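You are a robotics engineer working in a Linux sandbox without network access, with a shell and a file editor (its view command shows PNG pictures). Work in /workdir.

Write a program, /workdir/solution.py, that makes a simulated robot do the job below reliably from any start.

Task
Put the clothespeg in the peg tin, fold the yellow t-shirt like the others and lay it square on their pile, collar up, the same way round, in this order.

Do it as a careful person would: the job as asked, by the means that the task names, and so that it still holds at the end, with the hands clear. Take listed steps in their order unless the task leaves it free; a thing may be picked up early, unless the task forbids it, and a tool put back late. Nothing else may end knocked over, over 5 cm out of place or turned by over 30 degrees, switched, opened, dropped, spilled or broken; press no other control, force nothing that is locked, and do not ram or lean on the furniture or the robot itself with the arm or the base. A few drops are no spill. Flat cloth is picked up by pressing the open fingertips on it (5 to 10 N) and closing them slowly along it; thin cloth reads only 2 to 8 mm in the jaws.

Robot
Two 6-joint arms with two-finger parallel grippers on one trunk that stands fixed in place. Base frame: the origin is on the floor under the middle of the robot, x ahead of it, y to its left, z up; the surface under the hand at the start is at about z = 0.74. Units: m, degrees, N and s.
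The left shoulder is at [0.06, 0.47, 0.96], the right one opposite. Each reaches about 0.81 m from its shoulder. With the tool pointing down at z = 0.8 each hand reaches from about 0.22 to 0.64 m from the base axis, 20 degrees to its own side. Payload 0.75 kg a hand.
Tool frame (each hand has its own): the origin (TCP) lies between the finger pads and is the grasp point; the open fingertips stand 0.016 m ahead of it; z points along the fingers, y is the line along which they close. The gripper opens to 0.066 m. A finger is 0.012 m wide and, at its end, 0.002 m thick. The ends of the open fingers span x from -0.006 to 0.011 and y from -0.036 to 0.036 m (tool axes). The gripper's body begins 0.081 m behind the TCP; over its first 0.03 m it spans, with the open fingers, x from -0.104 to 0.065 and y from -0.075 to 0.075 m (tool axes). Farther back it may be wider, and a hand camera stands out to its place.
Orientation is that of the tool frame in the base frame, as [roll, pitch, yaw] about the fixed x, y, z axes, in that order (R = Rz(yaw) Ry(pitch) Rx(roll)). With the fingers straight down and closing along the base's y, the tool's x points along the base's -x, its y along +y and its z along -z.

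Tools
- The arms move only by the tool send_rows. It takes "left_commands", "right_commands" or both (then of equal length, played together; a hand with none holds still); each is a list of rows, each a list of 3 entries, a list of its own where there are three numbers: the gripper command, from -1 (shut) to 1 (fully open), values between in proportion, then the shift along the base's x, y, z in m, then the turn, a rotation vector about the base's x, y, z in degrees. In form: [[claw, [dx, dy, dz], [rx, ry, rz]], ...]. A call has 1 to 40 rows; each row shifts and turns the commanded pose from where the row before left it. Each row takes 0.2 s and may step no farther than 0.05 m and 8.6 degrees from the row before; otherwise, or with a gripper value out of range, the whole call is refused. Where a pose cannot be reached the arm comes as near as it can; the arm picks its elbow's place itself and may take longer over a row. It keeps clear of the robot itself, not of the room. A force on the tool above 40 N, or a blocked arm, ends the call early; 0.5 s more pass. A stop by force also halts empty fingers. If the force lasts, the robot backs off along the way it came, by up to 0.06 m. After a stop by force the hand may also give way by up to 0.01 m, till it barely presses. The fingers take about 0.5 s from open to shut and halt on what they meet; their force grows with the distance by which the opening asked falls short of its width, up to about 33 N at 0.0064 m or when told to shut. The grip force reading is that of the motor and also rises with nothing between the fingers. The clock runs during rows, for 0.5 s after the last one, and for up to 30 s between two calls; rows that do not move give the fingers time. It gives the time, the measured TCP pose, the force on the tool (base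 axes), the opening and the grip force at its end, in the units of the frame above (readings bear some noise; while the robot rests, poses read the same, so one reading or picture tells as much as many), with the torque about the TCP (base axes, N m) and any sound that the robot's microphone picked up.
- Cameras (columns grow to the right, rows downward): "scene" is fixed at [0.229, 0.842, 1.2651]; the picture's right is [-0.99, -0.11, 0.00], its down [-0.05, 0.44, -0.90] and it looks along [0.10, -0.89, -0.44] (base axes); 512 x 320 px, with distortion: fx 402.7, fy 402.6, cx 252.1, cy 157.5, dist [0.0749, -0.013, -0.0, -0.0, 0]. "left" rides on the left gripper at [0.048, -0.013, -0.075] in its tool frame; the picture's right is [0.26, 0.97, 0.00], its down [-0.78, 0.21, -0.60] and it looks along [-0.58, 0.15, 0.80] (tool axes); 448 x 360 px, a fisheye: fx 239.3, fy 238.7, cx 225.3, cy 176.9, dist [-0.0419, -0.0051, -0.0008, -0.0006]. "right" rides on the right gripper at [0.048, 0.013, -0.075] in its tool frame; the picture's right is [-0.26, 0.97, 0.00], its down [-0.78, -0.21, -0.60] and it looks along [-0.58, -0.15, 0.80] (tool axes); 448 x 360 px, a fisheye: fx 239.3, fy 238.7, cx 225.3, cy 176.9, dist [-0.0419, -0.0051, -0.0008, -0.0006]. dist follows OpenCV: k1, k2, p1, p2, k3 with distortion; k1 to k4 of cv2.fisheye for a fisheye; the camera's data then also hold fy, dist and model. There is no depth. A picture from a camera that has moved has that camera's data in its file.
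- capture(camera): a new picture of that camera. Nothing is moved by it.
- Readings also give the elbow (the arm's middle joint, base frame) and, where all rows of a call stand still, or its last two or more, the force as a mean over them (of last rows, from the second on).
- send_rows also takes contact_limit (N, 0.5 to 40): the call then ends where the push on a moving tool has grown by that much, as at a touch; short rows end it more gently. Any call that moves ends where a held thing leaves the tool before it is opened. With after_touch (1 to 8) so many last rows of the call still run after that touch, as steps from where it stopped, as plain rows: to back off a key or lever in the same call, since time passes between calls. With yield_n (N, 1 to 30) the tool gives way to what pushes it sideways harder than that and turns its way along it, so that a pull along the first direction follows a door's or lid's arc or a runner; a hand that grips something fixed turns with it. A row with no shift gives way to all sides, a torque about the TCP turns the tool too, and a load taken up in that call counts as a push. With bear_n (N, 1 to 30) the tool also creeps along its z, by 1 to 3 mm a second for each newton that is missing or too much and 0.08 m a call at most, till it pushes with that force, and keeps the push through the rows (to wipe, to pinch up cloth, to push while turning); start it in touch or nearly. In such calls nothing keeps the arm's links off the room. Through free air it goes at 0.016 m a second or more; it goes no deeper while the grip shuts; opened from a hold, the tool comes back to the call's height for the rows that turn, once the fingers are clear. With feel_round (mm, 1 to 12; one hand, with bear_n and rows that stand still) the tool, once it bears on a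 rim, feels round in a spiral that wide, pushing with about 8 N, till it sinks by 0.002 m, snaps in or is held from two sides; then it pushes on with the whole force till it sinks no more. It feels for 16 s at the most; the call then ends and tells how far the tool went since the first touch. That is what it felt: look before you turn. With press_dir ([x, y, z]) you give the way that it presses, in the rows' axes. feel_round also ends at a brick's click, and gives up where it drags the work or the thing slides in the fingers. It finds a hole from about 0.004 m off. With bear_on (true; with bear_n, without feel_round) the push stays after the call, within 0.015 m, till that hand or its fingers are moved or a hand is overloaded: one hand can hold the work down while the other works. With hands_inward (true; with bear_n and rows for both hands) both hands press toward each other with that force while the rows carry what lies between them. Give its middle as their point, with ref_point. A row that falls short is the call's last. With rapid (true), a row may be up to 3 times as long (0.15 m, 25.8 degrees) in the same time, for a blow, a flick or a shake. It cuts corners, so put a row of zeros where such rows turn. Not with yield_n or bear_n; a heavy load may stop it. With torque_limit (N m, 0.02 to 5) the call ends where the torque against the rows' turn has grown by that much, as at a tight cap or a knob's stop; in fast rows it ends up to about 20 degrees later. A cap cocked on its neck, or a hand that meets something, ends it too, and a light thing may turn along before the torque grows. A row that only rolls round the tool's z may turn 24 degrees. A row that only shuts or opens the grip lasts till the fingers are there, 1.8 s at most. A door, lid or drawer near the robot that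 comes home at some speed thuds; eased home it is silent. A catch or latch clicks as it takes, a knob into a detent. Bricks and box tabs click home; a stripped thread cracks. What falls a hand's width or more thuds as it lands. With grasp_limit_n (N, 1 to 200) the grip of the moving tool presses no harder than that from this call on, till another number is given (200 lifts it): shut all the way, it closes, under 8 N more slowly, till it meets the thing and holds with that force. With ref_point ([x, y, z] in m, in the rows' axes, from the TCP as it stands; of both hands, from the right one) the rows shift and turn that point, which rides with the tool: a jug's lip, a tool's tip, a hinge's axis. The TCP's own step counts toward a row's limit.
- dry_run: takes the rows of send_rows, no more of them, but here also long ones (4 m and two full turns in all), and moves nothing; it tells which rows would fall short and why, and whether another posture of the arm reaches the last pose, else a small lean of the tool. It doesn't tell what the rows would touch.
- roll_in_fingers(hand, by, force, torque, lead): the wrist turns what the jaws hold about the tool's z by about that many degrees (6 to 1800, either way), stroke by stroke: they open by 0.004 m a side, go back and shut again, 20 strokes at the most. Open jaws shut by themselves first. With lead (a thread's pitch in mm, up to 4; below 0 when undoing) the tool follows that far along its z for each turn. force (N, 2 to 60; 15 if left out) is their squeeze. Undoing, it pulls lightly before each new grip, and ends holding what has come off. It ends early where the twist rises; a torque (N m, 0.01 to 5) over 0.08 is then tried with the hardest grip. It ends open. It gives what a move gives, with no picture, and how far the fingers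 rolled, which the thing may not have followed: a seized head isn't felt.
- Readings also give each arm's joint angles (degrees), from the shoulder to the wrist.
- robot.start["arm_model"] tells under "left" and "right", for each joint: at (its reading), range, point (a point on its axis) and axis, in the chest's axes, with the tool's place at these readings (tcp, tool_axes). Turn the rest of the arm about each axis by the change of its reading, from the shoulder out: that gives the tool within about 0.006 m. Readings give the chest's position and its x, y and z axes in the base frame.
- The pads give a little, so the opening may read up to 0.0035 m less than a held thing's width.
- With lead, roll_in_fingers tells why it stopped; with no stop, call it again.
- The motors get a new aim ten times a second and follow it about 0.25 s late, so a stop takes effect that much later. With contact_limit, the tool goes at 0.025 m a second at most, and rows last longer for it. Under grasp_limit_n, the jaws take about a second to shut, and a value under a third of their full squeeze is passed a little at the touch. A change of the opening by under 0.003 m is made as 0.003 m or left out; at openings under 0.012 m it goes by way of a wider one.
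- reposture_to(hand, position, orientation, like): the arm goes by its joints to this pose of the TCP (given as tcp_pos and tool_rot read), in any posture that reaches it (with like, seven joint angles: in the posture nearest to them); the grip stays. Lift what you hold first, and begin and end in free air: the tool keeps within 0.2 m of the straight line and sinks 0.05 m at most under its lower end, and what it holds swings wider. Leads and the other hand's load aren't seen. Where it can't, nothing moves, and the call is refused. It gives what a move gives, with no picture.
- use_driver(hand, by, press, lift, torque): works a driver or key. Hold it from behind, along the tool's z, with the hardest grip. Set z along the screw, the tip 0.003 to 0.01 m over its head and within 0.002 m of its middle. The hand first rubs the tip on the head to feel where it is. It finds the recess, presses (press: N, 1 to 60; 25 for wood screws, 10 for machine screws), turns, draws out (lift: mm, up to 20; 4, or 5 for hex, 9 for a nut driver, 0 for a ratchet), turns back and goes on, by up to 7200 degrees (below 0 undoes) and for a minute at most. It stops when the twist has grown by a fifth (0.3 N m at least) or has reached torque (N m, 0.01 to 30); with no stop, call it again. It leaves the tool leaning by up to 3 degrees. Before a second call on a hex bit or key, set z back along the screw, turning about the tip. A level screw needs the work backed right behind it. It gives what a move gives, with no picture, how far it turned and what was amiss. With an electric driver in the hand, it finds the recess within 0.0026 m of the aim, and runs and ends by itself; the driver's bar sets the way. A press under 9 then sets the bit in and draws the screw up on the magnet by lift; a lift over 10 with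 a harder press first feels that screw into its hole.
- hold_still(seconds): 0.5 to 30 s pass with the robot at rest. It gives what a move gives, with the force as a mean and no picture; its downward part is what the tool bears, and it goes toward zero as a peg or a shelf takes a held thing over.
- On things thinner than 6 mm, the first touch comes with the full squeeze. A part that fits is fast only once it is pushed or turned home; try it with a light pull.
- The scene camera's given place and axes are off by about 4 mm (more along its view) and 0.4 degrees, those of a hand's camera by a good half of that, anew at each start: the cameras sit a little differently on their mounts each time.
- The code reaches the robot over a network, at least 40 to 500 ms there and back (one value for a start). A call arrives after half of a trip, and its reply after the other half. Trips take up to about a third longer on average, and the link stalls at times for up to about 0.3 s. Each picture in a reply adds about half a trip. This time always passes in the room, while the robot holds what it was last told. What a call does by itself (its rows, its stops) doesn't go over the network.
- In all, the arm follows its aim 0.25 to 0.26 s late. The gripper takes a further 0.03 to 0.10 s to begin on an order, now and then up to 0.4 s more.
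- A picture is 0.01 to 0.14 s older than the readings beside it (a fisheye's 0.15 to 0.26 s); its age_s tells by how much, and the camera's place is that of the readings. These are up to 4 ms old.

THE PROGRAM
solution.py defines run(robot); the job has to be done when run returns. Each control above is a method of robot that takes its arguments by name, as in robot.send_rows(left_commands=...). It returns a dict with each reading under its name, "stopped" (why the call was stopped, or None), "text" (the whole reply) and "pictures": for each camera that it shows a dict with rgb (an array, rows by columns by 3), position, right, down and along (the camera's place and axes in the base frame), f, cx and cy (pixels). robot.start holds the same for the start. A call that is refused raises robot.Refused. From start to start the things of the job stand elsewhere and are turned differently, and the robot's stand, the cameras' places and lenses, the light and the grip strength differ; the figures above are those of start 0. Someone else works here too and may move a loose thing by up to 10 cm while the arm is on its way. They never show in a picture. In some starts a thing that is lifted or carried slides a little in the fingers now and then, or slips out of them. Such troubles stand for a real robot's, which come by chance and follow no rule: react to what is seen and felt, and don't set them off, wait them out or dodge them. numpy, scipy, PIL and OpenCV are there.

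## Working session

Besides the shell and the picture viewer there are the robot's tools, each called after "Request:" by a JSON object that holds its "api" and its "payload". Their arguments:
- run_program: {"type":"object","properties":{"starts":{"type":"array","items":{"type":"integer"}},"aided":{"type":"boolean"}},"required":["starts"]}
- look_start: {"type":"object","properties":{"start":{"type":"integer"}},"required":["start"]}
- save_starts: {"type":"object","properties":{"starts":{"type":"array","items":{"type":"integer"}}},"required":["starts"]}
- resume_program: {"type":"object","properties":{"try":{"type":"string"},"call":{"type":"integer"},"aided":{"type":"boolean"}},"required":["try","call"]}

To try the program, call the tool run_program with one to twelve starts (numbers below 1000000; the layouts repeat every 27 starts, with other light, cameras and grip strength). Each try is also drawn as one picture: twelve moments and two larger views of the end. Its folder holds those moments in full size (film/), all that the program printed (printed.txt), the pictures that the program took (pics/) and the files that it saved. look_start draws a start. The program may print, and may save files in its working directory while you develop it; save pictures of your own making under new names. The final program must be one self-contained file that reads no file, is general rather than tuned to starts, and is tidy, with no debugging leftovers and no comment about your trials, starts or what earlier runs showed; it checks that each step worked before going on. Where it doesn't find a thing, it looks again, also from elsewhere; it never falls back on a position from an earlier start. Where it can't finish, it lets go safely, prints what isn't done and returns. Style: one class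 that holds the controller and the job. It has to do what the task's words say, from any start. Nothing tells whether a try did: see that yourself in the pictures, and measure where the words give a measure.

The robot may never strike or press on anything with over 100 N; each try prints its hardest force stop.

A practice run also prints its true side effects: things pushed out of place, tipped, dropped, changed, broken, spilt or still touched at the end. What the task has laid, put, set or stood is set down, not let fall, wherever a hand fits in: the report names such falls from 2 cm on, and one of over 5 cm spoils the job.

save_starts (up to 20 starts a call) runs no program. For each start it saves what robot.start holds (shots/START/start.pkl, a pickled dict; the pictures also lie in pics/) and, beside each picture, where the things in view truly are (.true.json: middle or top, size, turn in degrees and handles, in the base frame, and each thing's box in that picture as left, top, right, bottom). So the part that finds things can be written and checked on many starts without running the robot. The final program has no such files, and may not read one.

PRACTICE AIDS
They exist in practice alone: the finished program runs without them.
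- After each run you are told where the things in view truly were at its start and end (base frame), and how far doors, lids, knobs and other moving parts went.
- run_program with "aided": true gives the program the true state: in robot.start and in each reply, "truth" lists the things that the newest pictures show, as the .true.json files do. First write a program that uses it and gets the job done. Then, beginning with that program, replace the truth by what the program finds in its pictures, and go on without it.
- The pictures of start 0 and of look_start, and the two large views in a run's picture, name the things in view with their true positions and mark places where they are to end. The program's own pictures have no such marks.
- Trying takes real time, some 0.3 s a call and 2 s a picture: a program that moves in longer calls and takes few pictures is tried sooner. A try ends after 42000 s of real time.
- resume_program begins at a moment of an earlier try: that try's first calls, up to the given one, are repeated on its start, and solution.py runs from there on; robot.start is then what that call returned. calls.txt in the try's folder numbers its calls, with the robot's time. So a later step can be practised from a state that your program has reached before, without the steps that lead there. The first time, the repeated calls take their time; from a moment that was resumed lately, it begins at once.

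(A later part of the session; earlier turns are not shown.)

```bash
cd /workdir; cat runs/017_start3/printed.txt; cut -c1-230 runs/017_start3/log.txt
```

```text
 > take_stock 
#1 take_stock [1.4 s,3 rows,real 4/4]  | l [0.36,0.2,1.08] e[-4,0,1] lean 15 F[-4,4,-2] w66.0 | r [0.36,-0.2,1.08] e[0,1,2] lean 15 F[-5,-4,-4] w66.0
#4 take_stock [5.0 s,12 rows,real 6/13]  | l [0.46,0.3,1.02] e[0,-1,0] lean 11 F[3,-1,1] w66.0 | r [0.46,-0.3,1.02] e[1,0,-2] lean 11 F[5,1,1] w66.0
#7 take_stock [9.3 s,15 rows,real 8/24]  | l [0.5,0.36,1.1] e[3,-2,-8] lean 9 F[2,-1,-1] w66.0 | r [0.5,-0.36,1.1] e[1,4,-7] lean 9 F[-1,0,-3] w66.0
#10 take_stock [12.0 s,7 rows,real 5/33]  | l [0.42,0.18,1.0] e[-1,3,6] lean 19 F[1,1,1] w66.0 | r [0.42,-0.18,1.0] e[1,-2,6] lean 19 F[0,0,1] w66.0
#13 take_stock [15.7 s,13 rows,real 6/43]  | l [0.33,0.25,1.12] e[5,-1,1] lean 10 F[2,-2,2] w66.0 | r [0.33,-0.25,1.12] e[5,1,2] lean 10 F[4,3,3] w66.0
  = calibrate True (cpu 5.9)
   errors [-0.7 -0.3  0.1  1.8 -1.7  1.1] [ 1.2  0.5 -0.5 -4.2 -0.4  2.4]
  = tin_in [0.718, -0.343, 286.376] (cpu 0.4)
  = pile_in [0.467, -0.482, 4.297] (cpu 0.6)
  = tray_in [0.556, 0.279, -3.527] (cpu 0.3)
  = take_stock pics14 (cpu 8.4)
      true clothespeg [0.438,0.059,0.748] 22.0
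      true wash tin -73.0
      true yellow t-shirt [0.555,0.271,0.777] [[0.538,0.251,0.745],[0.549,0.302,0.746],[0.524,0.356,0.745],[0.603,0.222,0.745]] [0.552,0.297,0.813] 0.85 0.18
      true washing tray [0.551,0.279,0.76] -93.0
      true folded green t-shirt [0.466,-0.482,0.771] -87.0
      true folded blue t-shirt [0.478,-0.488,0.75] -90.0
      true peg tin [0.711,-0.341,0.762] -73.0
 > stow_peg [pics14]
#17 stow_peg [26.5 s,6 rows,real 35/90]  | r [0.558,-0.332,1.06] e[1,-2,-1] lean 1 F[-9,-2,-4] w66.0
#19 stow_peg [28.3 s,4 rows,real 5/97]  | r [0.52,-0.439,1.06] e[5,2,-10] lean 2 F[7,0,2] w66.0
  = tin_in [0.717, -0.344, 106.439] (cpu 0.2)
  = peg_in [0.444, 0.06, 24.0, 0.74] (cpu 0.8)
  > grasp_peg [left [0.444, 0.06, 24.0, 0.74] 0]
#21 stow_peg.grasp_peg [31.9 s,9 rows,real 9/109]  | l [0.444,0.06,0.878] e[0,5,-1] lean 1 F[-4,5,-1] w66.0 | r [0.34,-0.42,1.04] e[0,-2,4] lean 1 F[3,-1,2] w66.0
   = peg_in [0.448, 0.06, 24.0, 0.74] (cpu 0.3)
#23 stow_peg.grasp_peg [33.6 s,2 rows,real 4/114]  | l [0.448,0.06,0.798] e[-1,2,2] lean 1 F[0,0,0] w48.1
#24 stow_peg.grasp_peg [35.6 s,4 rows,real 5/120]  | l [0.449,0.058,0.758] e[-2,4,1] lean 1 F[-4,5,3] w15.0
  > deliver_peg [left [0.36, -0.02, 0.759] [[-0.94, 0.342, 0.0], [0.342, 0.94, 0.0], [0.0, 0.0, -1.0]]]
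#25 stow_peg.deliver_peg [38.1 s,9 rows,real 9/129]  | l [0.36,-0.02,0.824] e[-1,3,6] lean 1 F[1,-1,1] w15.0
#26 stow_peg.deliver_peg [39.4 s,3 rows,real 5/134]  | l [0.361,-0.023,0.759] e[0,4,3] lean 1 F[0,0,1] w15.0
#27 stow_peg.deliver_peg [40.8 s,3 rows,real 3/137]  | l [0.361,-0.023,0.839] e[-4,8,-20] lean 2 F[0,1,-3] w29.9
#28 stow_peg [43.3 s,9 rows,real 6/143]  | l [0.37,0.24,1.12] e[3,-2,-9] lean 1 F[0,0,-2] w66.0 | r [0.37,-0.1,1.12] e[-3,-3,-2] lean 3 F[-5,-6,-4] w66.0
#31 stow_peg [45.0 s,3 rows,real 4/152]  | l [0.5,0.26,1.08] e[-1,0,0] lean 9 F[-4,2,-2] w66.0 | r [0.5,-0.12,1.08] e[-2,-1,1] lean 16 F[1,0,2] w66.0
#35 stow_peg [47.4 s,5 rows,real 3/160]  | r [0.558,-0.332,1.06] e[-1,-5,-5] lean 1 F[-3,-1,-1] w66.0
#37 stow_peg [49.1 s,4 rows,real 3/164]  | r [0.52,-0.439,1.06] e[4,-4,-7] lean 2 F[8,1,2] w66.0
  = tin_in [0.717, -0.343, 286.908] (cpu 0.2)
  = peg_in [0.392, -0.036, 156.0, 0.74] (cpu 0.6)
  > grasp_peg [right [0.392, -0.036, 156.0, 0.74] 2.352]
#39 stow_peg.grasp_peg [52.7 s,10 rows,real 8/174]  | l [0.34,0.42,1.04] e[2,-3,2] lean 1 F[3,-1,1] w66.0 | r [0.388,-0.034,0.878] e[-6,-4,-3] lean 3 F[-4,-6,0] w66.0
   = peg_in [0.4, -0.04, 156.0, 0.74] (cpu 0.4)
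#41 stow_peg.grasp_peg [54.4 s,2 rows,real 3/180]  | r [0.4,-0.04,0.798] e[-6,-4,2] lean 3 F[0,1,0] w48.1
#42 stow_peg.grasp_peg [56.5 s,4 rows,real 7/186]  | r [0.406,-0.036,0.758] e[-8,-4,0] lean 3 F[-5,-4,2] w15.0
  > deliver_peg [right [0.721, -0.342, 0.767] [[-0.283, 0.877, 0.388], [0.958, 0.275, 0.075], [-0.041, 0.393, -0.919]]]
#43 stow_peg.deliver_peg [59.8 s,13 rows,real 11/198]  | r [0.721,-0.342,0.832] e[-5,-1,-6] lean 23 F[-10,-2,0] w15.0
#44 stow_peg.deliver_peg [61.0 s,3 rows,real 7/205]  | r [0.727,-0.341,0.767] e[2,3,9] lean 27 F[1,0,5] w15.0
#45 stow_peg.deliver_peg [62.5 s,3 rows,real 8/213]  | r [0.727,-0.341,0.847] e[-5,-1,-25] lean 24 F[1,1,-2] w29.9
#46 stow_peg [65.8 s,13 rows,real 15/229]  | l [0.37,0.24,1.12] e[2,2,0] lean 1 F[-4,4,-2] w66.0 | r [0.37,-0.1,1.12] e[-1,3,-4] lean 3 F[-6,-5,-4] w66.0
#49 stow_peg [67.6 s,3 rows,real 6/239]  | l [0.5,0.26,1.08] e[1,-1,-3] lean 10 F[-6,2,-3] w66.0 | r [0.5,-0.12,1.08] e[1,1,-2] lean 16 F[-3,-2,-1] w66.0
#53 stow_peg [70.2 s,5 rows,real 4/248]  | r [0.558,-0.332,1.06] e[1,-1,-10] lean 1 F[1,0,-2] w66.0
#55 stow_peg [71.9 s,4 rows,real 6/256]  | r [0.52,-0.439,1.06] e[2,0,-6] lean 2 F[7,1,3] w66.0
  = tin_in [0.712, -0.344, 287.927] (cpu 0.2)
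  = peg_in None (cpu 1.2)
      true clothespeg [0.708,-0.304,0.775] -59.0
      true wash tin -72.0
      true yellow t-shirt [0.555,0.271,0.777] [[0.538,0.251,0.745],[0.549,0.302,0.746],[0.524,0.356,0.745],[0.603,0.222,0.745]] [0.552,0.297,0.813] 0.85 0.18
      true washing tray [0.551,0.279,0.76] -93.0
      true folded green t-shirt [0.466,-0.482,0.771] -87.0
      true folded blue t-shirt [0.478,-0.488,0.75] -90.0
      true peg tin [0.709,-0.342,0.762] -72.0
      true clay pot [0.94,-0.67,0.782] -90.0
 > make_room 
  > find_pile [[0.467, -0.482, 4.297]]
#57 make_room.find_pile [75.3 s,6 rows,real 9/268]  | r [0.419,-0.468,1.06] e[3,3,0] lean 1 F[4,0,2] w66.0
#59 make_room.find_pile [77.0 s,4 rows,real 4/274]  | r [0.36,-0.508,1.06] e[6,2,0] lean 1 F[3,0,1] w66.0
   = pile_in [0.464, -0.485, 3.825] (cpu 0.1)
   = find_pile pics2 (cpu 0.2)
      true clothespeg [0.708,-0.304,0.775] -59.0
      true wash tin -72.0
      true yellow t-shirt [0.555,0.271,0.777] [[0.538,0.251,0.745],[0.549,0.302,0.746],[0.524,0.356,0.745],[0.603,0.222,0.745]] [0.552,0.297,0.813] 0.85 0.18
      true washing tray [0.551,0.279,0.76] -93.0
      true folded green t-shirt [0.466,-0.482,0.771] -87.0
      true folded blue t-shirt [0.478,-0.488,0.75] -90.0
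      true peg tin [0.709,-0.342,0.762] -72.0
      true clay pot [0.94,-0.67,0.782] -90.0
  > shift_tray [[0.52, 0.485, -0.0]]
#61 make_room.shift_tray [78.5 s,2 rows,real 3/279]  | r [0.34,-0.42,1.04] e[3,-2,1] lean 1 F[4,0,1] w66.0
#62 make_room.shift_tray [79.5 s,2 rows,real 3/281]  | l [0.516,0.308,1.06] e[0,-1,-1] lean 1 F[-6,2,-3] w66.0
#64 make_room.shift_tray [81.2 s,4 rows,real 4/287]  | l [0.447,0.29,1.06] e[5,-1,-5] lean 1 F[5,-2,1] w66.0
   = tray_in None (cpu 0.1)
#66 make_room.shift_tray [83.4 s,6 rows,real 5/294]  | l [0.549,0.167,0.88] e[-2,1,-2] lean 0 F[-6,3,-1] w39.8
#67 make_room.shift_tray [85.7 s,5 rows,real 38/332]  | l [0.549,0.167,0.774] e[-1,1,2] lean 0 F[-4,3,3] w2.5
#68 make_room.shift_tray [87.3 s,5 rows,real 66/398]  | l [0.52,0.373,0.777] e[-1,-4,-1] lean 1 F[5,-2,2] w2.5
#69 make_room.shift_tray [88.8 s,3 rows,real 66/464]  | l [0.52,0.373,0.857] e[-7,-2,-12] lean 1 F[0,0,-2] w39.6
#70 make_room.shift_tray [89.7 s,1 rows,real 30/494]  | r [0.34,-0.42,1.04] e[2,-2,0] lean 1 F[3,0,0] w66.0
#71 make_room.shift_tray [91.6 s,6 rows,real 10/504]  | l [0.47,0.493,1.06] e[2,-1,-7] lean 2 F[0,-1,-2] w65.5
#73 make_room.shift_tray [93.4 s,4 rows,real 5/511]  | l [0.413,0.45,1.06] e[4,1,0] lean 0 F[4,0,1] w65.5
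   = tray_in None (cpu 0.2)
      true clothespeg [0.708,-0.304,0.775] -59.0
      true wash tin -72.0
      true yellow t-shirt [0.519,0.474,0.777] [[0.504,0.454,0.745],[0.512,0.506,0.746],[0.484,0.559,0.745],[0.57,0.427,0.745]] [0.516,0.5,0.812] 0.846 0.18
      true washing tray [0.515,0.482,0.76] -90.0
      true folded green t-shirt [0.466,-0.482,0.771] -87.0
      true folded blue t-shirt [0.478,-0.488,0.75] -90.0
      true peg tin [0.709,-0.342,0.762] -72.0
      true clay pot [0.94,-0.67,0.782] -90.0
      true twine spool [0.95,0.45,0.776] -90.0
 > fetch_pile [<frame=[0.44, -0.212, 90.0] fold=0.212 mask=arr(220, 400) top=left>]
      plan_pushes [('right', '[0.52, -0.569, 93.825]', '[0.519, -0.373, 146.766]'), ('right', '[0.38, -0.468, 56.766]', '[0.535, -0.223, 118.646]')] (cpu 0.7)
  > push [right arr(12, 3)]
#75 fetch_pile.push [101.8 s,33 rows,real 43/557]  | l [0.34,0.42,1.04] e[1,1,4] lean 1 F[3,0,1] w65.5 | r [0.557,-0.398,0.885] e[-7,5,-15] lean 21 F[1,0,-2] w66.0
  > find_pile [[0.418, -0.366, 56.766]]
#76 fetch_pile.find_pile [103.7 s,6 rows,real 6/564]  | r [0.368,-0.367,1.06] e[5,2,2] lean 1 F[4,0,1] w66.0
#78 fetch_pile.find_pile [105.4 s,4 rows,real 4/569]  | r [0.324,-0.423,1.06] e[3,3,4] lean 1 F[3,1,1] w66.0
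   = pile_in [0.421, -0.349, 47.2] (cpu 0.2)
   = find_pile pics2 (cpu 0.2)
      true clothespeg [0.708,-0.304,0.775] -59.0
      true wash tin -72.0
      true yellow t-shirt [0.519,0.474,0.777] [[0.504,0.454,0.745],[0.512,0.506,0.746],[0.484,0.559,0.745],[0.57,0.427,0.745]] [0.516,0.5,0.812] 0.846 0.18
      true washing tray [0.515,0.482,0.76] -90.0
      true folded green t-shirt [0.422,-0.343,0.771] -44.0
      true folded blue t-shirt [0.461,-0.36,0.75] -60.0
      true peg tin [0.709,-0.342,0.762] -72.0
      true clay pot [0.94,-0.67,0.782] -90.0
      true twine spool [0.95,0.45,0.776] -90.0
      plan_pushes [('right', '[0.338, -0.309, 317.2]', '[0.357, -0.349, 326.482]'), ('right', '[0.407, -0.477, 56.482]', '[0.563, -0.218, 121.456]')] (cpu 0.7)
  > push [right [[0.338, -0.309, 317.2], [0.344, -0.323, 320.294], [0.35, -0.336, 323.388], [0.357, -0.349, 326.482]]]
#80 fetch_pile.push [111.4 s,21 rows,real 17/588]  | l [0.34,0.42,1.04] e[1,1,4] lean 1 F[1,0,1] w65.5 | r [0.319,-0.324,0.885] e[-2,-6,-1] lean 21 F[0,0,-3] w66.0
  > find_pile [[0.445, -0.375, 56.482]]
#81 fetch_pile.find_pile [113.0 s,5 rows,real 6/594]  | r [0.395,-0.374,1.06] e[-2,0,2] lean 1 F[-3,0,-3] w66.0
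#83 fetch_pile.find_pile [114.7 s,4 rows,real 4/599]  | r [0.349,-0.428,1.06] e[4,2,5] lean 2 F[3,1,1] w66.0
   = pile_in [0.445, -0.369, 55.953] (cpu 0.2)
   = find_pile pics2 (cpu 0.3)
      true clothespeg [0.708,-0.304,0.775] -59.0
      true wash tin -72.0
      true yellow t-shirt [0.519,0.474,0.777] [[0.504,0.454,0.745],[0.512,0.506,0.746],[0.484,0.559,0.745],[0.57,0.427,0.745]] [0.516,0.5,0.812] 0.846 0.18
      true washing tray [0.515,0.482,0.76] -90.0
      true folded green t-shirt [0.445,-0.366,0.771] -36.0
      true folded blue t-shirt [0.465,-0.364,0.75] -58.0
      true peg tin [0.709,-0.342,0.762] -72.0
      true clay pot [0.94,-0.67,0.782] -90.0
      true twine spool [0.95,0.45,0.776] -90.0
      plan_pushes [('right', '[0.405, -0.471, 55.953]', '[0.563, -0.228, 117.833]')] (cpu 0.0)
  > push [right arr(21, 3)]
#85 fetch_pile.push [122.7 s,34 rows,real 34/635]  | l [0.34,0.42,1.04] e[1,1,4] lean 1 F[1,-1,0] w65.5 | r [0.585,-0.269,0.885] e[-9,1,-19] lean 22 F[0,-1,-2] w66.0
  > find_pile [[0.492, -0.146, 117.833]]
#86 fetch_pile.find_pile [126.0 s,12 rows,real 8/643]  | r [0.446,-0.165,1.06] e[1,2,-11] lean 2 F[-1,-1,-2] w66.0
#88 fetch_pile.find_pile [127.7 s,4 rows,real 4/649]  | r [0.424,-0.233,1.06] e[2,4,-4] lean 2 F[5,4,2] w66.0
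   = pile_in [0.485, -0.145, 117.629] (cpu 0.2)
   = find_pile pics2 (cpu 0.2)
      true clothespeg [0.708,-0.304,0.775] -59.0
      true wash tin -72.0
      true yellow t-shirt [0.519,0.474,0.777] [[0.504,0.454,0.745],[0.512,0.506,0.746],[0.484,0.559,0.745],[0.57,0.427,0.745]] [0.516,0.5,0.812] 0.846 0.18
      true washing tray [0.515,0.482,0.76] -90.0
      true folded green t-shirt [0.482,-0.141,0.771] 27.0
      true folded blue t-shirt [0.489,-0.132,0.75] 4.0
      true peg tin [0.709,-0.342,0.762] -72.0
      true clay pot [0.94,-0.67,0.782] -90.0
      true twine spool [0.95,0.45,0.776] -90.0
      plan_pushes [] (cpu 0.0)
 > return_pile 
      plan_pushes [('left', '[0.467, -0.035, 297.629]', '[0.496, -0.091, 290.753]'), ('right', '[0.48, -0.097, 290.753]', '[0.562, -0.386, 257.751]'), ('right', '[0.576, -0.389, 257.751]', '[0.599, -0.554, 214.435]'), ('right', '[
  > push [left arr(6, 3)]
#90 return_pile.push [135.3 s,24 rows,real 22/674]  | l [0.479,-0.047,0.884] e[-5,3,-26] lean 25 F[1,-1,-2] w65.5 | r [0.34,-0.42,1.04] e[1,2,2] lean 1 F[4,2,1] w66.0
#91 return_pile.push [138.1 s,11 rows,real 9/683]  | l [0.34,0.42,1.04] e[2,-1,5] lean 1 F[3,0,2] w65.5
  > find_pile [[0.501, -0.203, 110.753]]
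#92 return_pile.find_pile [139.8 s,5 rows,real 4/687]  | r [0.453,-0.217,1.06] e[-2,-1,-2] lean 1 F[-5,-3,-3] w66.0
#94 return_pile.find_pile [141.5 s,4 rows,real 4/692]  | r [0.425,-0.282,1.06] e[3,2,-4] lean 2 F[6,3,1] w66.0
   = pile_in [0.528, -0.201, 114.581] (cpu 0.2)
   = find_pile pics2 (cpu 0.2)
      true clothespeg [0.708,-0.304,0.775] -59.0
      true wash tin -72.0
      true yellow t-shirt [0.519,0.474,0.777] [[0.504,0.454,0.745],[0.512,0.506,0.746],[0.484,0.559,0.745],[0.57,0.427,0.745]] [0.516,0.5,0.812] 0.846 0.18
      true washing tray [0.515,0.482,0.76] -90.0
      true folded green t-shirt [0.524,-0.199,0.771] 24.0
      true folded blue t-shirt [0.535,-0.191,0.75] 1.0
      true peg tin [0.709,-0.342,0.762] -72.0
      true clay pot [0.94,-0.67,0.782] -90.0
      true twine spool [0.95,0.45,0.776] -90.0
      plan_pushes [('right', '[0.565, -0.301, 114.581]', '[0.463, -0.213, 86.736]'), ('left', '[0.499, -0.003, 266.736]', '[0.443, -0.116, 280.487]'), ('right', '[0.46, -0.113, 280.487]', '[0.539, -0.35, 213.107]'), ('right', '[0.
  > push [right arr(10, 3)]
#96 return_pile.push [149.5 s,26 rows,real 24/719]  | l [0.34,0.42,1.04] e[-1,0,5] lean 1 F[2,-1,0] w65.5 | r [0.46,-0.258,0.885] e[-6,2,-7] lean 20 F[-1,1,-2] w66.0
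  > find_pile [[0.477, -0.107, 86.736]]
#97 return_pile.find_pile [151.7 s,8 rows,real 6/725]  | r [0.432,-0.129,1.06] e[0,0,-4] lean 1 F[-6,-5,-3] w66.0
#99 return_pile.find_pile [153.4 s,4 rows,real 4/731]  | r [0.416,-0.199,1.06] e[4,3,-5] lean 2 F[5,4,3] w66.0
   = pile_in [0.48, -0.108, 97.036] (cpu 0.2)
   = find_pile pics2 (cpu 0.2)
      true clothespeg [0.707,-0.305,0.775] -59.0
      true wash tin -72.0
      true yellow t-shirt [0.519,0.474,0.777] [[0.504,0.454,0.745],[0.512,0.506,0.746],[0.484,0.559,0.745],[0.57,0.427,0.745]] [0.516,0.5,0.812] 0.846 0.18
      true washing tray [0.515,0.482,0.76] -90.0
      true folded green t-shirt [0.476,-0.104,0.771] 6.0
      true folded blue t-shirt [0.491,-0.102,0.75] -16.0
      true peg tin [0.709,-0.342,0.762] -72.0
      true clay pot [0.94,-0.67,0.782] -90.0
      true twine spool [0.95,0.45,0.776] -90.0
      plan_pushes [('left', '[0.465, -0.003, 277.036]', '[0.453, -0.078, 285.286]'), ('right', '[0.456, -0.077, 285.286]', '[0.555, -0.386, 249.534]'), ('right', '[0.582, -0.563, 159.534]', '[0.438, -0.538, 121.031]'), ('right', '
  > push [left arr(7, 3)]
#101 return_pile.push [161.3 s,22 rows,real 31/766]  | l [0.441,-0.034,0.885] e[-2,2,-22] lean 19 F[0,0,-2] w65.5 | r [0.34,-0.42,1.04] e[1,3,3] lean 1 F[4,0,1] w66.0
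#102 return_pile.push [164.2 s,11 rows,real 7/773]  | l [0.34,0.42,1.04] e[7,-4,2] lean 1 F[2,0,0] w65.5
  > find_pile [[0.483, -0.18, 105.286]]
#103 return_pile.find_pile [166.1 s,6 rows,real 4/776]  | r [0.435,-0.197,1.06] e[1,-2,0] lean 1 F[-5,-2,-3] w66.0
#105 return_pile.find_pile [167.7 s,4 rows,real 4/781]  | r [0.411,-0.264,1.06] e[3,3,-3] lean 2 F[4,3,2] w66.0
   = pile_in [0.489, -0.176, 105.391] (cpu 0.2)
   = find_pile pics2 (cpu 0.3)
      true clothespeg [0.707,-0.305,0.775] -59.0
      true wash tin -72.0
      true yellow t-shirt [0.519,0.474,0.777] [[0.504,0.454,0.745],[0.512,0.506,0.746],[0.484,0.559,0.745],[0.57,0.427,0.745]] [0.516,0.5,0.812] 0.846 0.18
      true washing tray [0.515,0.482,0.76] -90.0
      true folded green t-shirt [0.485,-0.173,0.771] 15.0
      true folded blue t-shirt [0.502,-0.17,0.75] -7.0
      true peg tin [0.709,-0.342,0.762] -72.0
      true clay pot [0.94,-0.67,0.782] -90.0
      true twine spool [0.95,0.45,0.776] -90.0
      plan_pushes [('left', '[0.476, -0.07, 285.391]', '[0.468, -0.107, 289.517]'), ('right', '[0.47, -0.106, 289.517]', '[0.54, -0.296, 267.515]'), ('right', '[0.554, -0.296, 267.515]', '[0.593, -0.51, 209.761]'), ('right', '[0.4
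  > push [left [[0.476, -0.07, 285.391], [0.473, -0.082, 286.766], [0.47, -0.095, 288.141], [0.468, -0.107, 289.517]]]
#107 return_pile.push [176.3 s,23 rows,real 17/803]  | l [0.452,-0.063,0.885] e[-6,4,-24] lean 23 F[0,-1,-1] w65.5 | r [0.34,-0.42,1.04] e[0,1,3] lean 1 F[3,1,2] w66.0
#108 return_pile.push [179.4 s,12 rows,real 6/810]  | l [0.34,0.42,1.04] e[3,-5,2] lean 1 F[1,0,0] w65.5
  > find_pile [[0.489, -0.212, 109.517]]
#109 return_pile.find_pile [181.1 s,5 rows,real 4/814]  | r [0.441,-0.226,1.06] e[-1,-1,3] lean 1 F[-5,-3,-2] w66.0
#111 return_pile.find_pile [182.7 s,4 rows,real 3/818]  | r [0.412,-0.291,1.06] e[3,3,-1] lean 2 F[5,2,1] w66.0
   = pile_in [0.508, -0.212, 108.503] (cpu 0.2)
   = find_pile pics2 (cpu 0.3)
      true clothespeg [0.707,-0.305,0.775] -59.0
      true wash tin -72.0
      true yellow t-shirt [0.519,0.474,0.777] [[0.504,0.454,0.745],[0.512,0.506,0.746],[0.484,0.559,0.745],[0.57,0.427,0.745]] [0.516,0.5,0.812] 0.846 0.18
      true washing tray [0.515,0.482,0.76] -90.0
      true folded green t-shirt [0.504,-0.209,0.771] 18.0
      true folded blue t-shirt [0.518,-0.206,0.75] -3.0
      true peg tin [0.709,-0.342,0.762] -72.0
      true clay pot [0.94,-0.67,0.782] -90.0
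      true twine spool [0.95,0.45,0.776] -90.0
      plan_pushes [('right', '[0.49, -0.107, 288.503]', '[0.51, -0.225, 288.503]'), ('right', '[0.517, -0.223, 288.503]', '[0.604, -0.499, 226.623]'), ('right', '[0.543, -0.656, 136.623]', '[0.421, -0.577, 98.121]')] (cpu 1.6)
  > push [right arr(11, 3)]
#113 return_pile.push [190.0 s,22 rows,real 16/838]  | l [0.34,0.42,1.04] e[2,-4,3] lean 1 F[2,-1,-1] w65.5 | r [0.495,-0.182,0.885] e[-5,-7,-11] lean 20 F[0,0,-2] w66.0
  > find_pile [[0.528, -0.331, 108.503]]
#114 return_pile.find_pile [193.4 s,14 rows,real 9/847]  | r [0.478,-0.332,1.06] e[2,1,-4] lean 1 F[5,2,1] w66.0
#116 return_pile.find_pile [195.1 s,4 rows,real 3/851]  | r [0.434,-0.388,1.06] e[3,3,1] lean 2 F[4,1,2] w66.0
   = pile_in [0.548, -0.336, 117.248] (cpu 0.2)
   = find_pile pics2 (cpu 0.2)
      true clothespeg [0.708,-0.306,0.775] -59.0
      true wash tin -72.0
      true yellow t-shirt [0.519,0.474,0.777] [[0.504,0.454,0.745],[0.512,0.506,0.746],[0.484,0.559,0.745],[0.57,0.427,0.745]] [0.516,0.5,0.812] 0.846 0.18
      true washing tray [0.515,0.482,0.76] -90.0
      true folded green t-shirt [0.545,-0.333,0.771] 26.0
      true folded blue t-shirt [0.551,-0.321,0.75] 5.0
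      true peg tin [0.71,-0.342,0.762] -72.0
      true clay pot [0.94,-0.67,0.782] -90.0
      true twine spool [0.95,0.45,0.776] -90.0
      plan_pushes [('right', '[0.61, -0.423, 117.248]', '[0.549, -0.377, 108.998]'), ('right', '[0.474, -0.179, 288.998]', '[0.591, -0.497, 214.742]'), ('right', '[0.509, -0.651, 124.742]', '[0.424, -0.581, 95.865]')] (cpu 1.5)
  > push [right arr(7, 3)]
#118 return_pile.push [202.5 s,24 rows,real 15/869]  | l [0.34,0.42,1.04] e[2,-3,4] lean 1 F[1,-1,0] w65.5 | r [0.564,-0.42,0.885] e[-6,1,-15] lean 20 F[-1,0,-3] w66.0
  > find_pile [[0.5, -0.282, 108.998]]
#119 return_pile.find_pile [205.2 s,10 rows,real 5/874]  | r [0.451,-0.289,1.06] e[0,0,-9] lean 2 F[0,0,-3] w66.0
#121 return_pile.find_pile [206.9 s,4 rows,real 3/879]  | r [0.414,-0.35,1.06] e[1,3,-1] lean 1 F[4,2,2] w66.0
   = pile_in [0.514, -0.281, 109.039] (cpu 0.2)
   = find_pile pics2 (cpu 0.2)
      true clothespeg [0.707,-0.306,0.774] -59.0
      true wash tin -72.0
      true yellow t-shirt [0.519,0.474,0.777] [[0.504,0.454,0.745],[0.512,0.506,0.746],[0.484,0.559,0.745],[0.57,0.427,0.745]] [0.516,0.5,0.812] 0.846 0.18
      true washing tray [0.515,0.482,0.76] -90.0
      true folded green t-shirt [0.511,-0.278,0.771] 18.0
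      true folded blue t-shirt [0.533,-0.29,0.75] 0.0
      true peg tin [0.71,-0.342,0.762] -72.0
      true clay pot [0.94,-0.67,0.782] -90.0
      true twine spool [0.95,0.45,0.776] -90.0
      plan_pushes [('right', '[0.513, -0.17, 289.039]', '[0.55, -0.33, 271.163]'), ('right', '[0.547, -0.33, 271.163]', '[0.6, -0.541, 213.408]'), ('right', '[0.508, -0.669, 123.408]', '[0.433, -0.577, 98.657]')] (cpu 1.4)
  > push [right arr(14, 3)]
#123 return_pile.push [214.2 s,24 rows,real 18/900]  | l [0.34,0.42,1.04] e[2,-3,5] lean 1 F[1,0,0] w65.5 | r [0.549,-0.285,0.885] e[-7,-4,-15] lean 21 F[0,0,-4] w66.0
  > find_pile [[0.517, -0.437, 91.163]]
#124 return_pile.find_pile [217.5 s,13 rows,real 8/908]  | r [0.468,-0.427,1.06] e[2,3,-4] lean 1 F[6,0,1] w66.0
#126 return_pile.find_pile [219.4 s,4 rows,real 4/913]  | r [0.413,-0.473,1.06] e[3,4,0] lean 2 F[4,0,2] w66.0
   = pile_in [0.555, -0.452, 110.01] (cpu 0.2)
   = find_pile pics2 (cpu 0.2)
      true clothespeg [0.711,-0.307,0.774] -61.0
      true wash tin -74.0
      true yellow t-shirt [0.519,0.474,0.777] [[0.504,0.454,0.745],[0.512,0.506,0.746],[0.484,0.559,0.745],[0.57,0.427,0.745]] [0.516,0.5,0.812] 0.846 0.18
      true washing tray [0.515,0.482,0.76] -90.0
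      true folded green t-shirt [0.553,-0.449,0.771] 19.0
      true folded blue t-shirt [0.571,-0.44,0.75] 0.0
      true peg tin [0.713,-0.342,0.762] -74.0
      true clay pot [0.94,-0.67,0.782] -90.0
      true twine spool [0.95,0.45,0.776] -90.0
      plan_pushes [('right', '[0.606, -0.546, 110.01]', '[0.543, -0.483, 100.384]'), ('right', '[0.521, -0.271, 280.384]', '[0.601, -0.508, 213.004]'), ('right', '[0.5, -0.64, 123.004]', '[0.429, -0.582, 98.94]')] (cpu 1.2)
  > push [right arr(8, 3)]
#128 return_pile.push [226.3 s,23 rows,real 18/935]  | l [0.34,0.42,1.04] e[2,-3,5] lean 1 F[0,-1,0] w65.5 | r [0.551,-0.528,0.885] e[-6,3,-12] lean 20 F[0,0,-3] w66.0
  > find_pile [[0.509, -0.381, 100.384]]
#129 return_pile.find_pile [229.0 s,10 rows,real 6/940]  | r [0.459,-0.378,1.06] e[0,-1,-8] lean 2 F[0,-1,-2] w66.0
#131 return_pile.find_pile [230.7 s,4 rows,real 3/945]  | r [0.41,-0.43,1.06] e[2,1,0] lean 2 F[4,0,1] w66.0
   = pile_in [0.525, -0.385, 102.12] (cpu 0.2)
   = find_pile pics2 (cpu 0.2)
      true clothespeg [0.71,-0.308,0.774] -61.0
      true wash tin -74.0
      true yellow t-shirt [0.519,0.474,0.777] [[0.504,0.454,0.745],[0.512,0.506,0.746],[0.484,0.559,0.745],[0.57,0.427,0.745]] [0.516,0.5,0.812] 0.846 0.18
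      true washing tray [0.515,0.482,0.76] -90.0
      true folded green t-shirt [0.523,-0.381,0.771] 11.0
      true folded blue t-shirt [0.56,-0.414,0.75] -5.0
      true peg tin [0.713,-0.342,0.762] -74.0
      true clay pot [0.94,-0.67,0.782] -90.0
      true twine spool [0.95,0.45,0.776] -90.0
      plan_pushes [('right', '[0.526, -0.276, 282.12]', '[0.538, -0.64, 201.676]'), ('right', '[0.419, -0.756, 111.676]', '[0.405, -0.567, 91.05]')] (cpu 0.9)
  > push [right arr(27, 3)]
#133 return_pile.push [240.8 s,40 rows,real 32/979]  | l [0.34,0.42,1.04] e[2,-2,5] lean 1 F[0,0,-1] w65.5 | r [0.579,-0.623,0.886] e[-26,12,-119] lean 20 F[10,0,4] w65.5
#134 return_pile.push [242.5 s,5 rows,real 5/984]  | l [0.34,0.42,1.04] e[2,-2,5] lean 1 F[0,-1,0] w65.5 | r [0.579,-0.623,0.886] e[-5,2,-12] lean 16 F[0,0,-2] w66.0
  > find_pile [[0.431, -0.656, 21.676]]
#135 return_pile.find_pile [244.8 s,8 rows,real 5/989]  | r [0.393,-0.623,1.06] e[3,-2,1] lean 0 F[3,-2,1] w66.0
#137 return_pile.find_pile [246.7 s,4 rows,real 4/995]  | r [0.323,-0.634,1.06] e[1,0,3] lean 1 F[3,-2,1] w66.0
   = pile_in [0.425, -0.667, 35.613] (cpu 0.2)
   = find_pile pics2 (cpu 0.2)
      true clothespeg [0.71,-0.309,0.774] -61.0
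      true wash tin -74.0
      true yellow t-shirt [0.519,0.474,0.777] [[0.504,0.454,0.745],[0.512,0.506,0.746],[0.484,0.559,0.745],[0.57,0.427,0.745]] [0.516,0.5,0.812] 0.846 0.18
      true washing tray [0.515,0.482,0.76] -90.0
      true folded green t-shirt [0.423,-0.663,0.771] -56.0
      true folded blue t-shirt [0.441,-0.684,0.75] -68.0
      true peg tin [0.713,-0.342,0.762] -74.0
      true clay pot [0.94,-0.67,0.782] -90.0
      true twine spool [0.95,0.45,0.776] -90.0
      plan_pushes [('right', '[0.348, -0.742, 35.613]', '[0.425, -0.666, 35.613]'), ('right', '[0.52, -0.686, 125.613]', '[0.434, -0.584, 97.767]')] (cpu 0.7)
  > push [right arr(10, 3)]
#139 return_pile.push [252.4 s,20 rows,real 14/1012]  | l [0.34,0.42,1.04] e[2,-2,5] lean 1 F[1,0,0] w65.5 | r [0.388,-0.693,0.885] e[-3,6,-7] lean 21 F[0,1,-4] w66.0
  > find_pile [[0.502, -0.591, 35.613]]
#140 return_pile.find_pile [255.0 s,9 rows,real 7/1018]  | r [0.458,-0.566,1.06] e[-1,-1,2] lean 1 F[-4,2,-3] w66.0
#142 return_pile.find_pile [256.7 s,4 rows,real 3/1023]  | r [0.392,-0.59,1.06] e[5,1,1] lean 2 F[5,-1,1] w66.0
   = pile_in [0.505, -0.608, 34.866] (cpu 0.2)
   = find_pile pics2 (cpu 0.3)
      true clothespeg [0.71,-0.309,0.774] -61.0
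      true wash tin -74.0
      true yellow t-shirt [0.519,0.474,0.777] [[0.504,0.454,0.745],[0.512,0.506,0.746],[0.484,0.559,0.745],[0.57,0.427,0.745]] [0.516,0.5,0.812] 0.846 0.18
      true washing tray [0.515,0.482,0.76] -90.0
      true folded green t-shirt [0.505,-0.603,0.771] -56.0
      true folded blue t-shirt [0.499,-0.641,0.75] -68.0
      true peg tin [0.713,-0.342,0.762] -74.0
      true clay pot [0.94,-0.67,0.782] -90.0
      true twine spool [0.95,0.45,0.776] -90.0
      plan_pushes [('right', '[0.522, -0.704, 124.866]', '[0.426, -0.573, 90.832]')] (cpu 0.0)
  > push [right arr(12, 3)]
#144 return_pile.push [263.1 s,26 rows,real 17/1041]  | l [0.34,0.42,1.04] e[2,-2,5] lean 1 F[-1,0,-1] w65.5 | r [0.426,-0.619,0.885] e[-4,6,-2] lean 20 F[-1,0,-2] w66.0
  > find_pile [[0.465, -0.485, 0.832]]
#145 return_pile.find_pile [265.7 s,10 rows,real 4/1046]  | r [0.417,-0.47,1.06] e[-3,1,-3] lean 2 F[0,0,-2] w66.0
#147 return_pile.find_pile [267.4 s,4 rows,real 3/1049]  | r [0.358,-0.509,1.06] e[2,1,4] lean 2 F[4,0,2] w66.0
   = pile_in [0.483, -0.483, -7.352] (cpu 0.2)
   = find_pile pics2 (cpu 0.3)
      true clothespeg [0.71,-0.309,0.774] -61.0
      true wash tin -74.0
      true yellow t-shirt [0.519,0.474,0.777] [[0.504,0.454,0.745],[0.512,0.506,0.746],[0.484,0.559,0.745],[0.57,0.427,0.745]] [0.516,0.5,0.812] 0.846 0.18
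      true washing tray [0.515,0.482,0.76] -90.0
      true folded green t-shirt [0.484,-0.481,0.771] -98.0
      true folded blue t-shirt [0.455,-0.511,0.75] -109.0
      true peg tin [0.713,-0.342,0.762] -74.0
      true clay pot [0.94,-0.67,0.782] -90.0
      true twine spool [0.95,0.45,0.776] -90.0
      plan_pushes [('right', '[0.592, -0.465, 172.648]', '[0.565, -0.439, 182.273]')] (cpu 0.0)
  > push [right [[0.592, -0.465, 172.648], [0.579, -0.451, 177.46], [0.565, -0.439, 182.273]]]
#149 return_pile.push [272.5 s,18 rows,real 9/1060]  | l [0.34,0.42,1.04] e[2,-2,5] lean 1 F[1,-1,-1] w65.5 | r [0.607,-0.437,0.886] e[-6,-2,-15] lean 11 F[-1,-1,-2] w66.0
  > find_pile [[0.46, -0.475, 2.273]]
#150 return_pile.find_pile [274.4 s,6 rows,real 4/1064]  | r [0.412,-0.461,1.06] e[3,4,-2] lean 1 F[4,0,2] w66.0
#152 return_pile.find_pile [276.1 s,4 rows,real 3/1068]  | r [0.354,-0.502,1.06] e[1,2,3] lean 1 F[4,0,1] w66.0
   = pile_in [0.436, -0.474, 1.335] (cpu 0.2)
   = find_pile pics2 (cpu 0.2)
      true clothespeg [0.71,-0.309,0.774] -61.0
      true wash tin -74.0
      true yellow t-shirt [0.519,0.474,0.777] [[0.504,0.454,0.745],[0.512,0.506,0.746],[0.484,0.559,0.745],[0.57,0.427,0.745]] [0.516,0.5,0.812] 0.846 0.18
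      true washing tray [0.515,0.482,0.76] -90.0
      true folded green t-shirt [0.438,-0.472,0.771] -89.0
      true folded blue t-shirt [0.434,-0.511,0.75] -100.0
      true peg tin [0.713,-0.342,0.762] -74.0
      true clay pot [0.94,-0.67,0.782] -90.0
      true twine spool [0.95,0.45,0.776] -90.0
 > shift_tray [[0.556, 0.279, -3.527]]
#154 shift_tray [277.6 s,2 rows,real 2/1071]  | r [0.34,-0.42,1.04] e[3,1,3] lean 1 F[4,0,2] w66.0
#155 shift_tray [279.1 s,4 rows,real 2/1074]  | l [0.47,0.493,1.06] e[-3,-1,4] lean 1 F[-3,-1,-2] w65.5
#157 shift_tray [280.8 s,4 rows,real 3/1078]  | l [0.413,0.45,1.06] e[3,1,1] lean 0 F[4,0,1] w65.5
  = tray_in None (cpu 0.1)
#159 shift_tray [282.8 s,5 rows,real 3/1083]  | l [0.519,0.369,0.88] e[-6,3,0] lean 0 F[-5,2,-1] w39.6
#160 shift_tray [285.0 s,5 rows,real 21/1104]  | l [0.519,0.369,0.774] e[-1,1,5] lean 1 F[2,2,4] w2.5
#161 shift_tray [286.7 s,5 rows,real 25/1128]  | l [0.549,0.167,0.777] e[-3,4,1] lean 0 F[-6,4,2] w2.8
#162 shift_tray [288.1 s,3 rows,real 25/1154]  | l [0.549,0.167,0.857] e[-4,3,-18] lean 2 F[1,0,-3] w39.6
#163 shift_tray [289.0 s,1 rows,real 8/1162]  | r [0.34,-0.42,1.04] e[2,1,2] lean 1 F[2,0,1] w66.0
#164 shift_tray [290.9 s,6 rows,real 3/1165]  | l [0.513,0.313,1.06] e[5,-2,-11] lean 2 F[0,0,-1] w65.5
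#166 shift_tray [292.5 s,4 rows,real 5/1171]  | l [0.444,0.294,1.06] e[6,0,-2] lean 0 F[5,-2,3] w65.5
  = tray_in [0.555, 0.286, -3.849] (cpu 0.2)
      true clothespeg [0.71,-0.309,0.774] -61.0
      true wash tin -74.0
      true yellow t-shirt [0.554,0.275,0.777] [[0.537,0.255,0.745],[0.548,0.307,0.746],[0.522,0.362,0.745],[0.602,0.226,0.745]] [0.551,0.302,0.812] 0.846 0.18
      true washing tray [0.55,0.284,0.76] -93.0
      true folded green t-shirt [0.438,-0.472,0.771] -89.0
      true folded blue t-shirt [0.434,-0.511,0.75] -100.0
      true peg tin [0.713,-0.342,0.762] -74.0
      true clay pot [0.94,-0.67,0.782] -90.0
      true twine spool [0.95,0.45,0.776] -90.0
```

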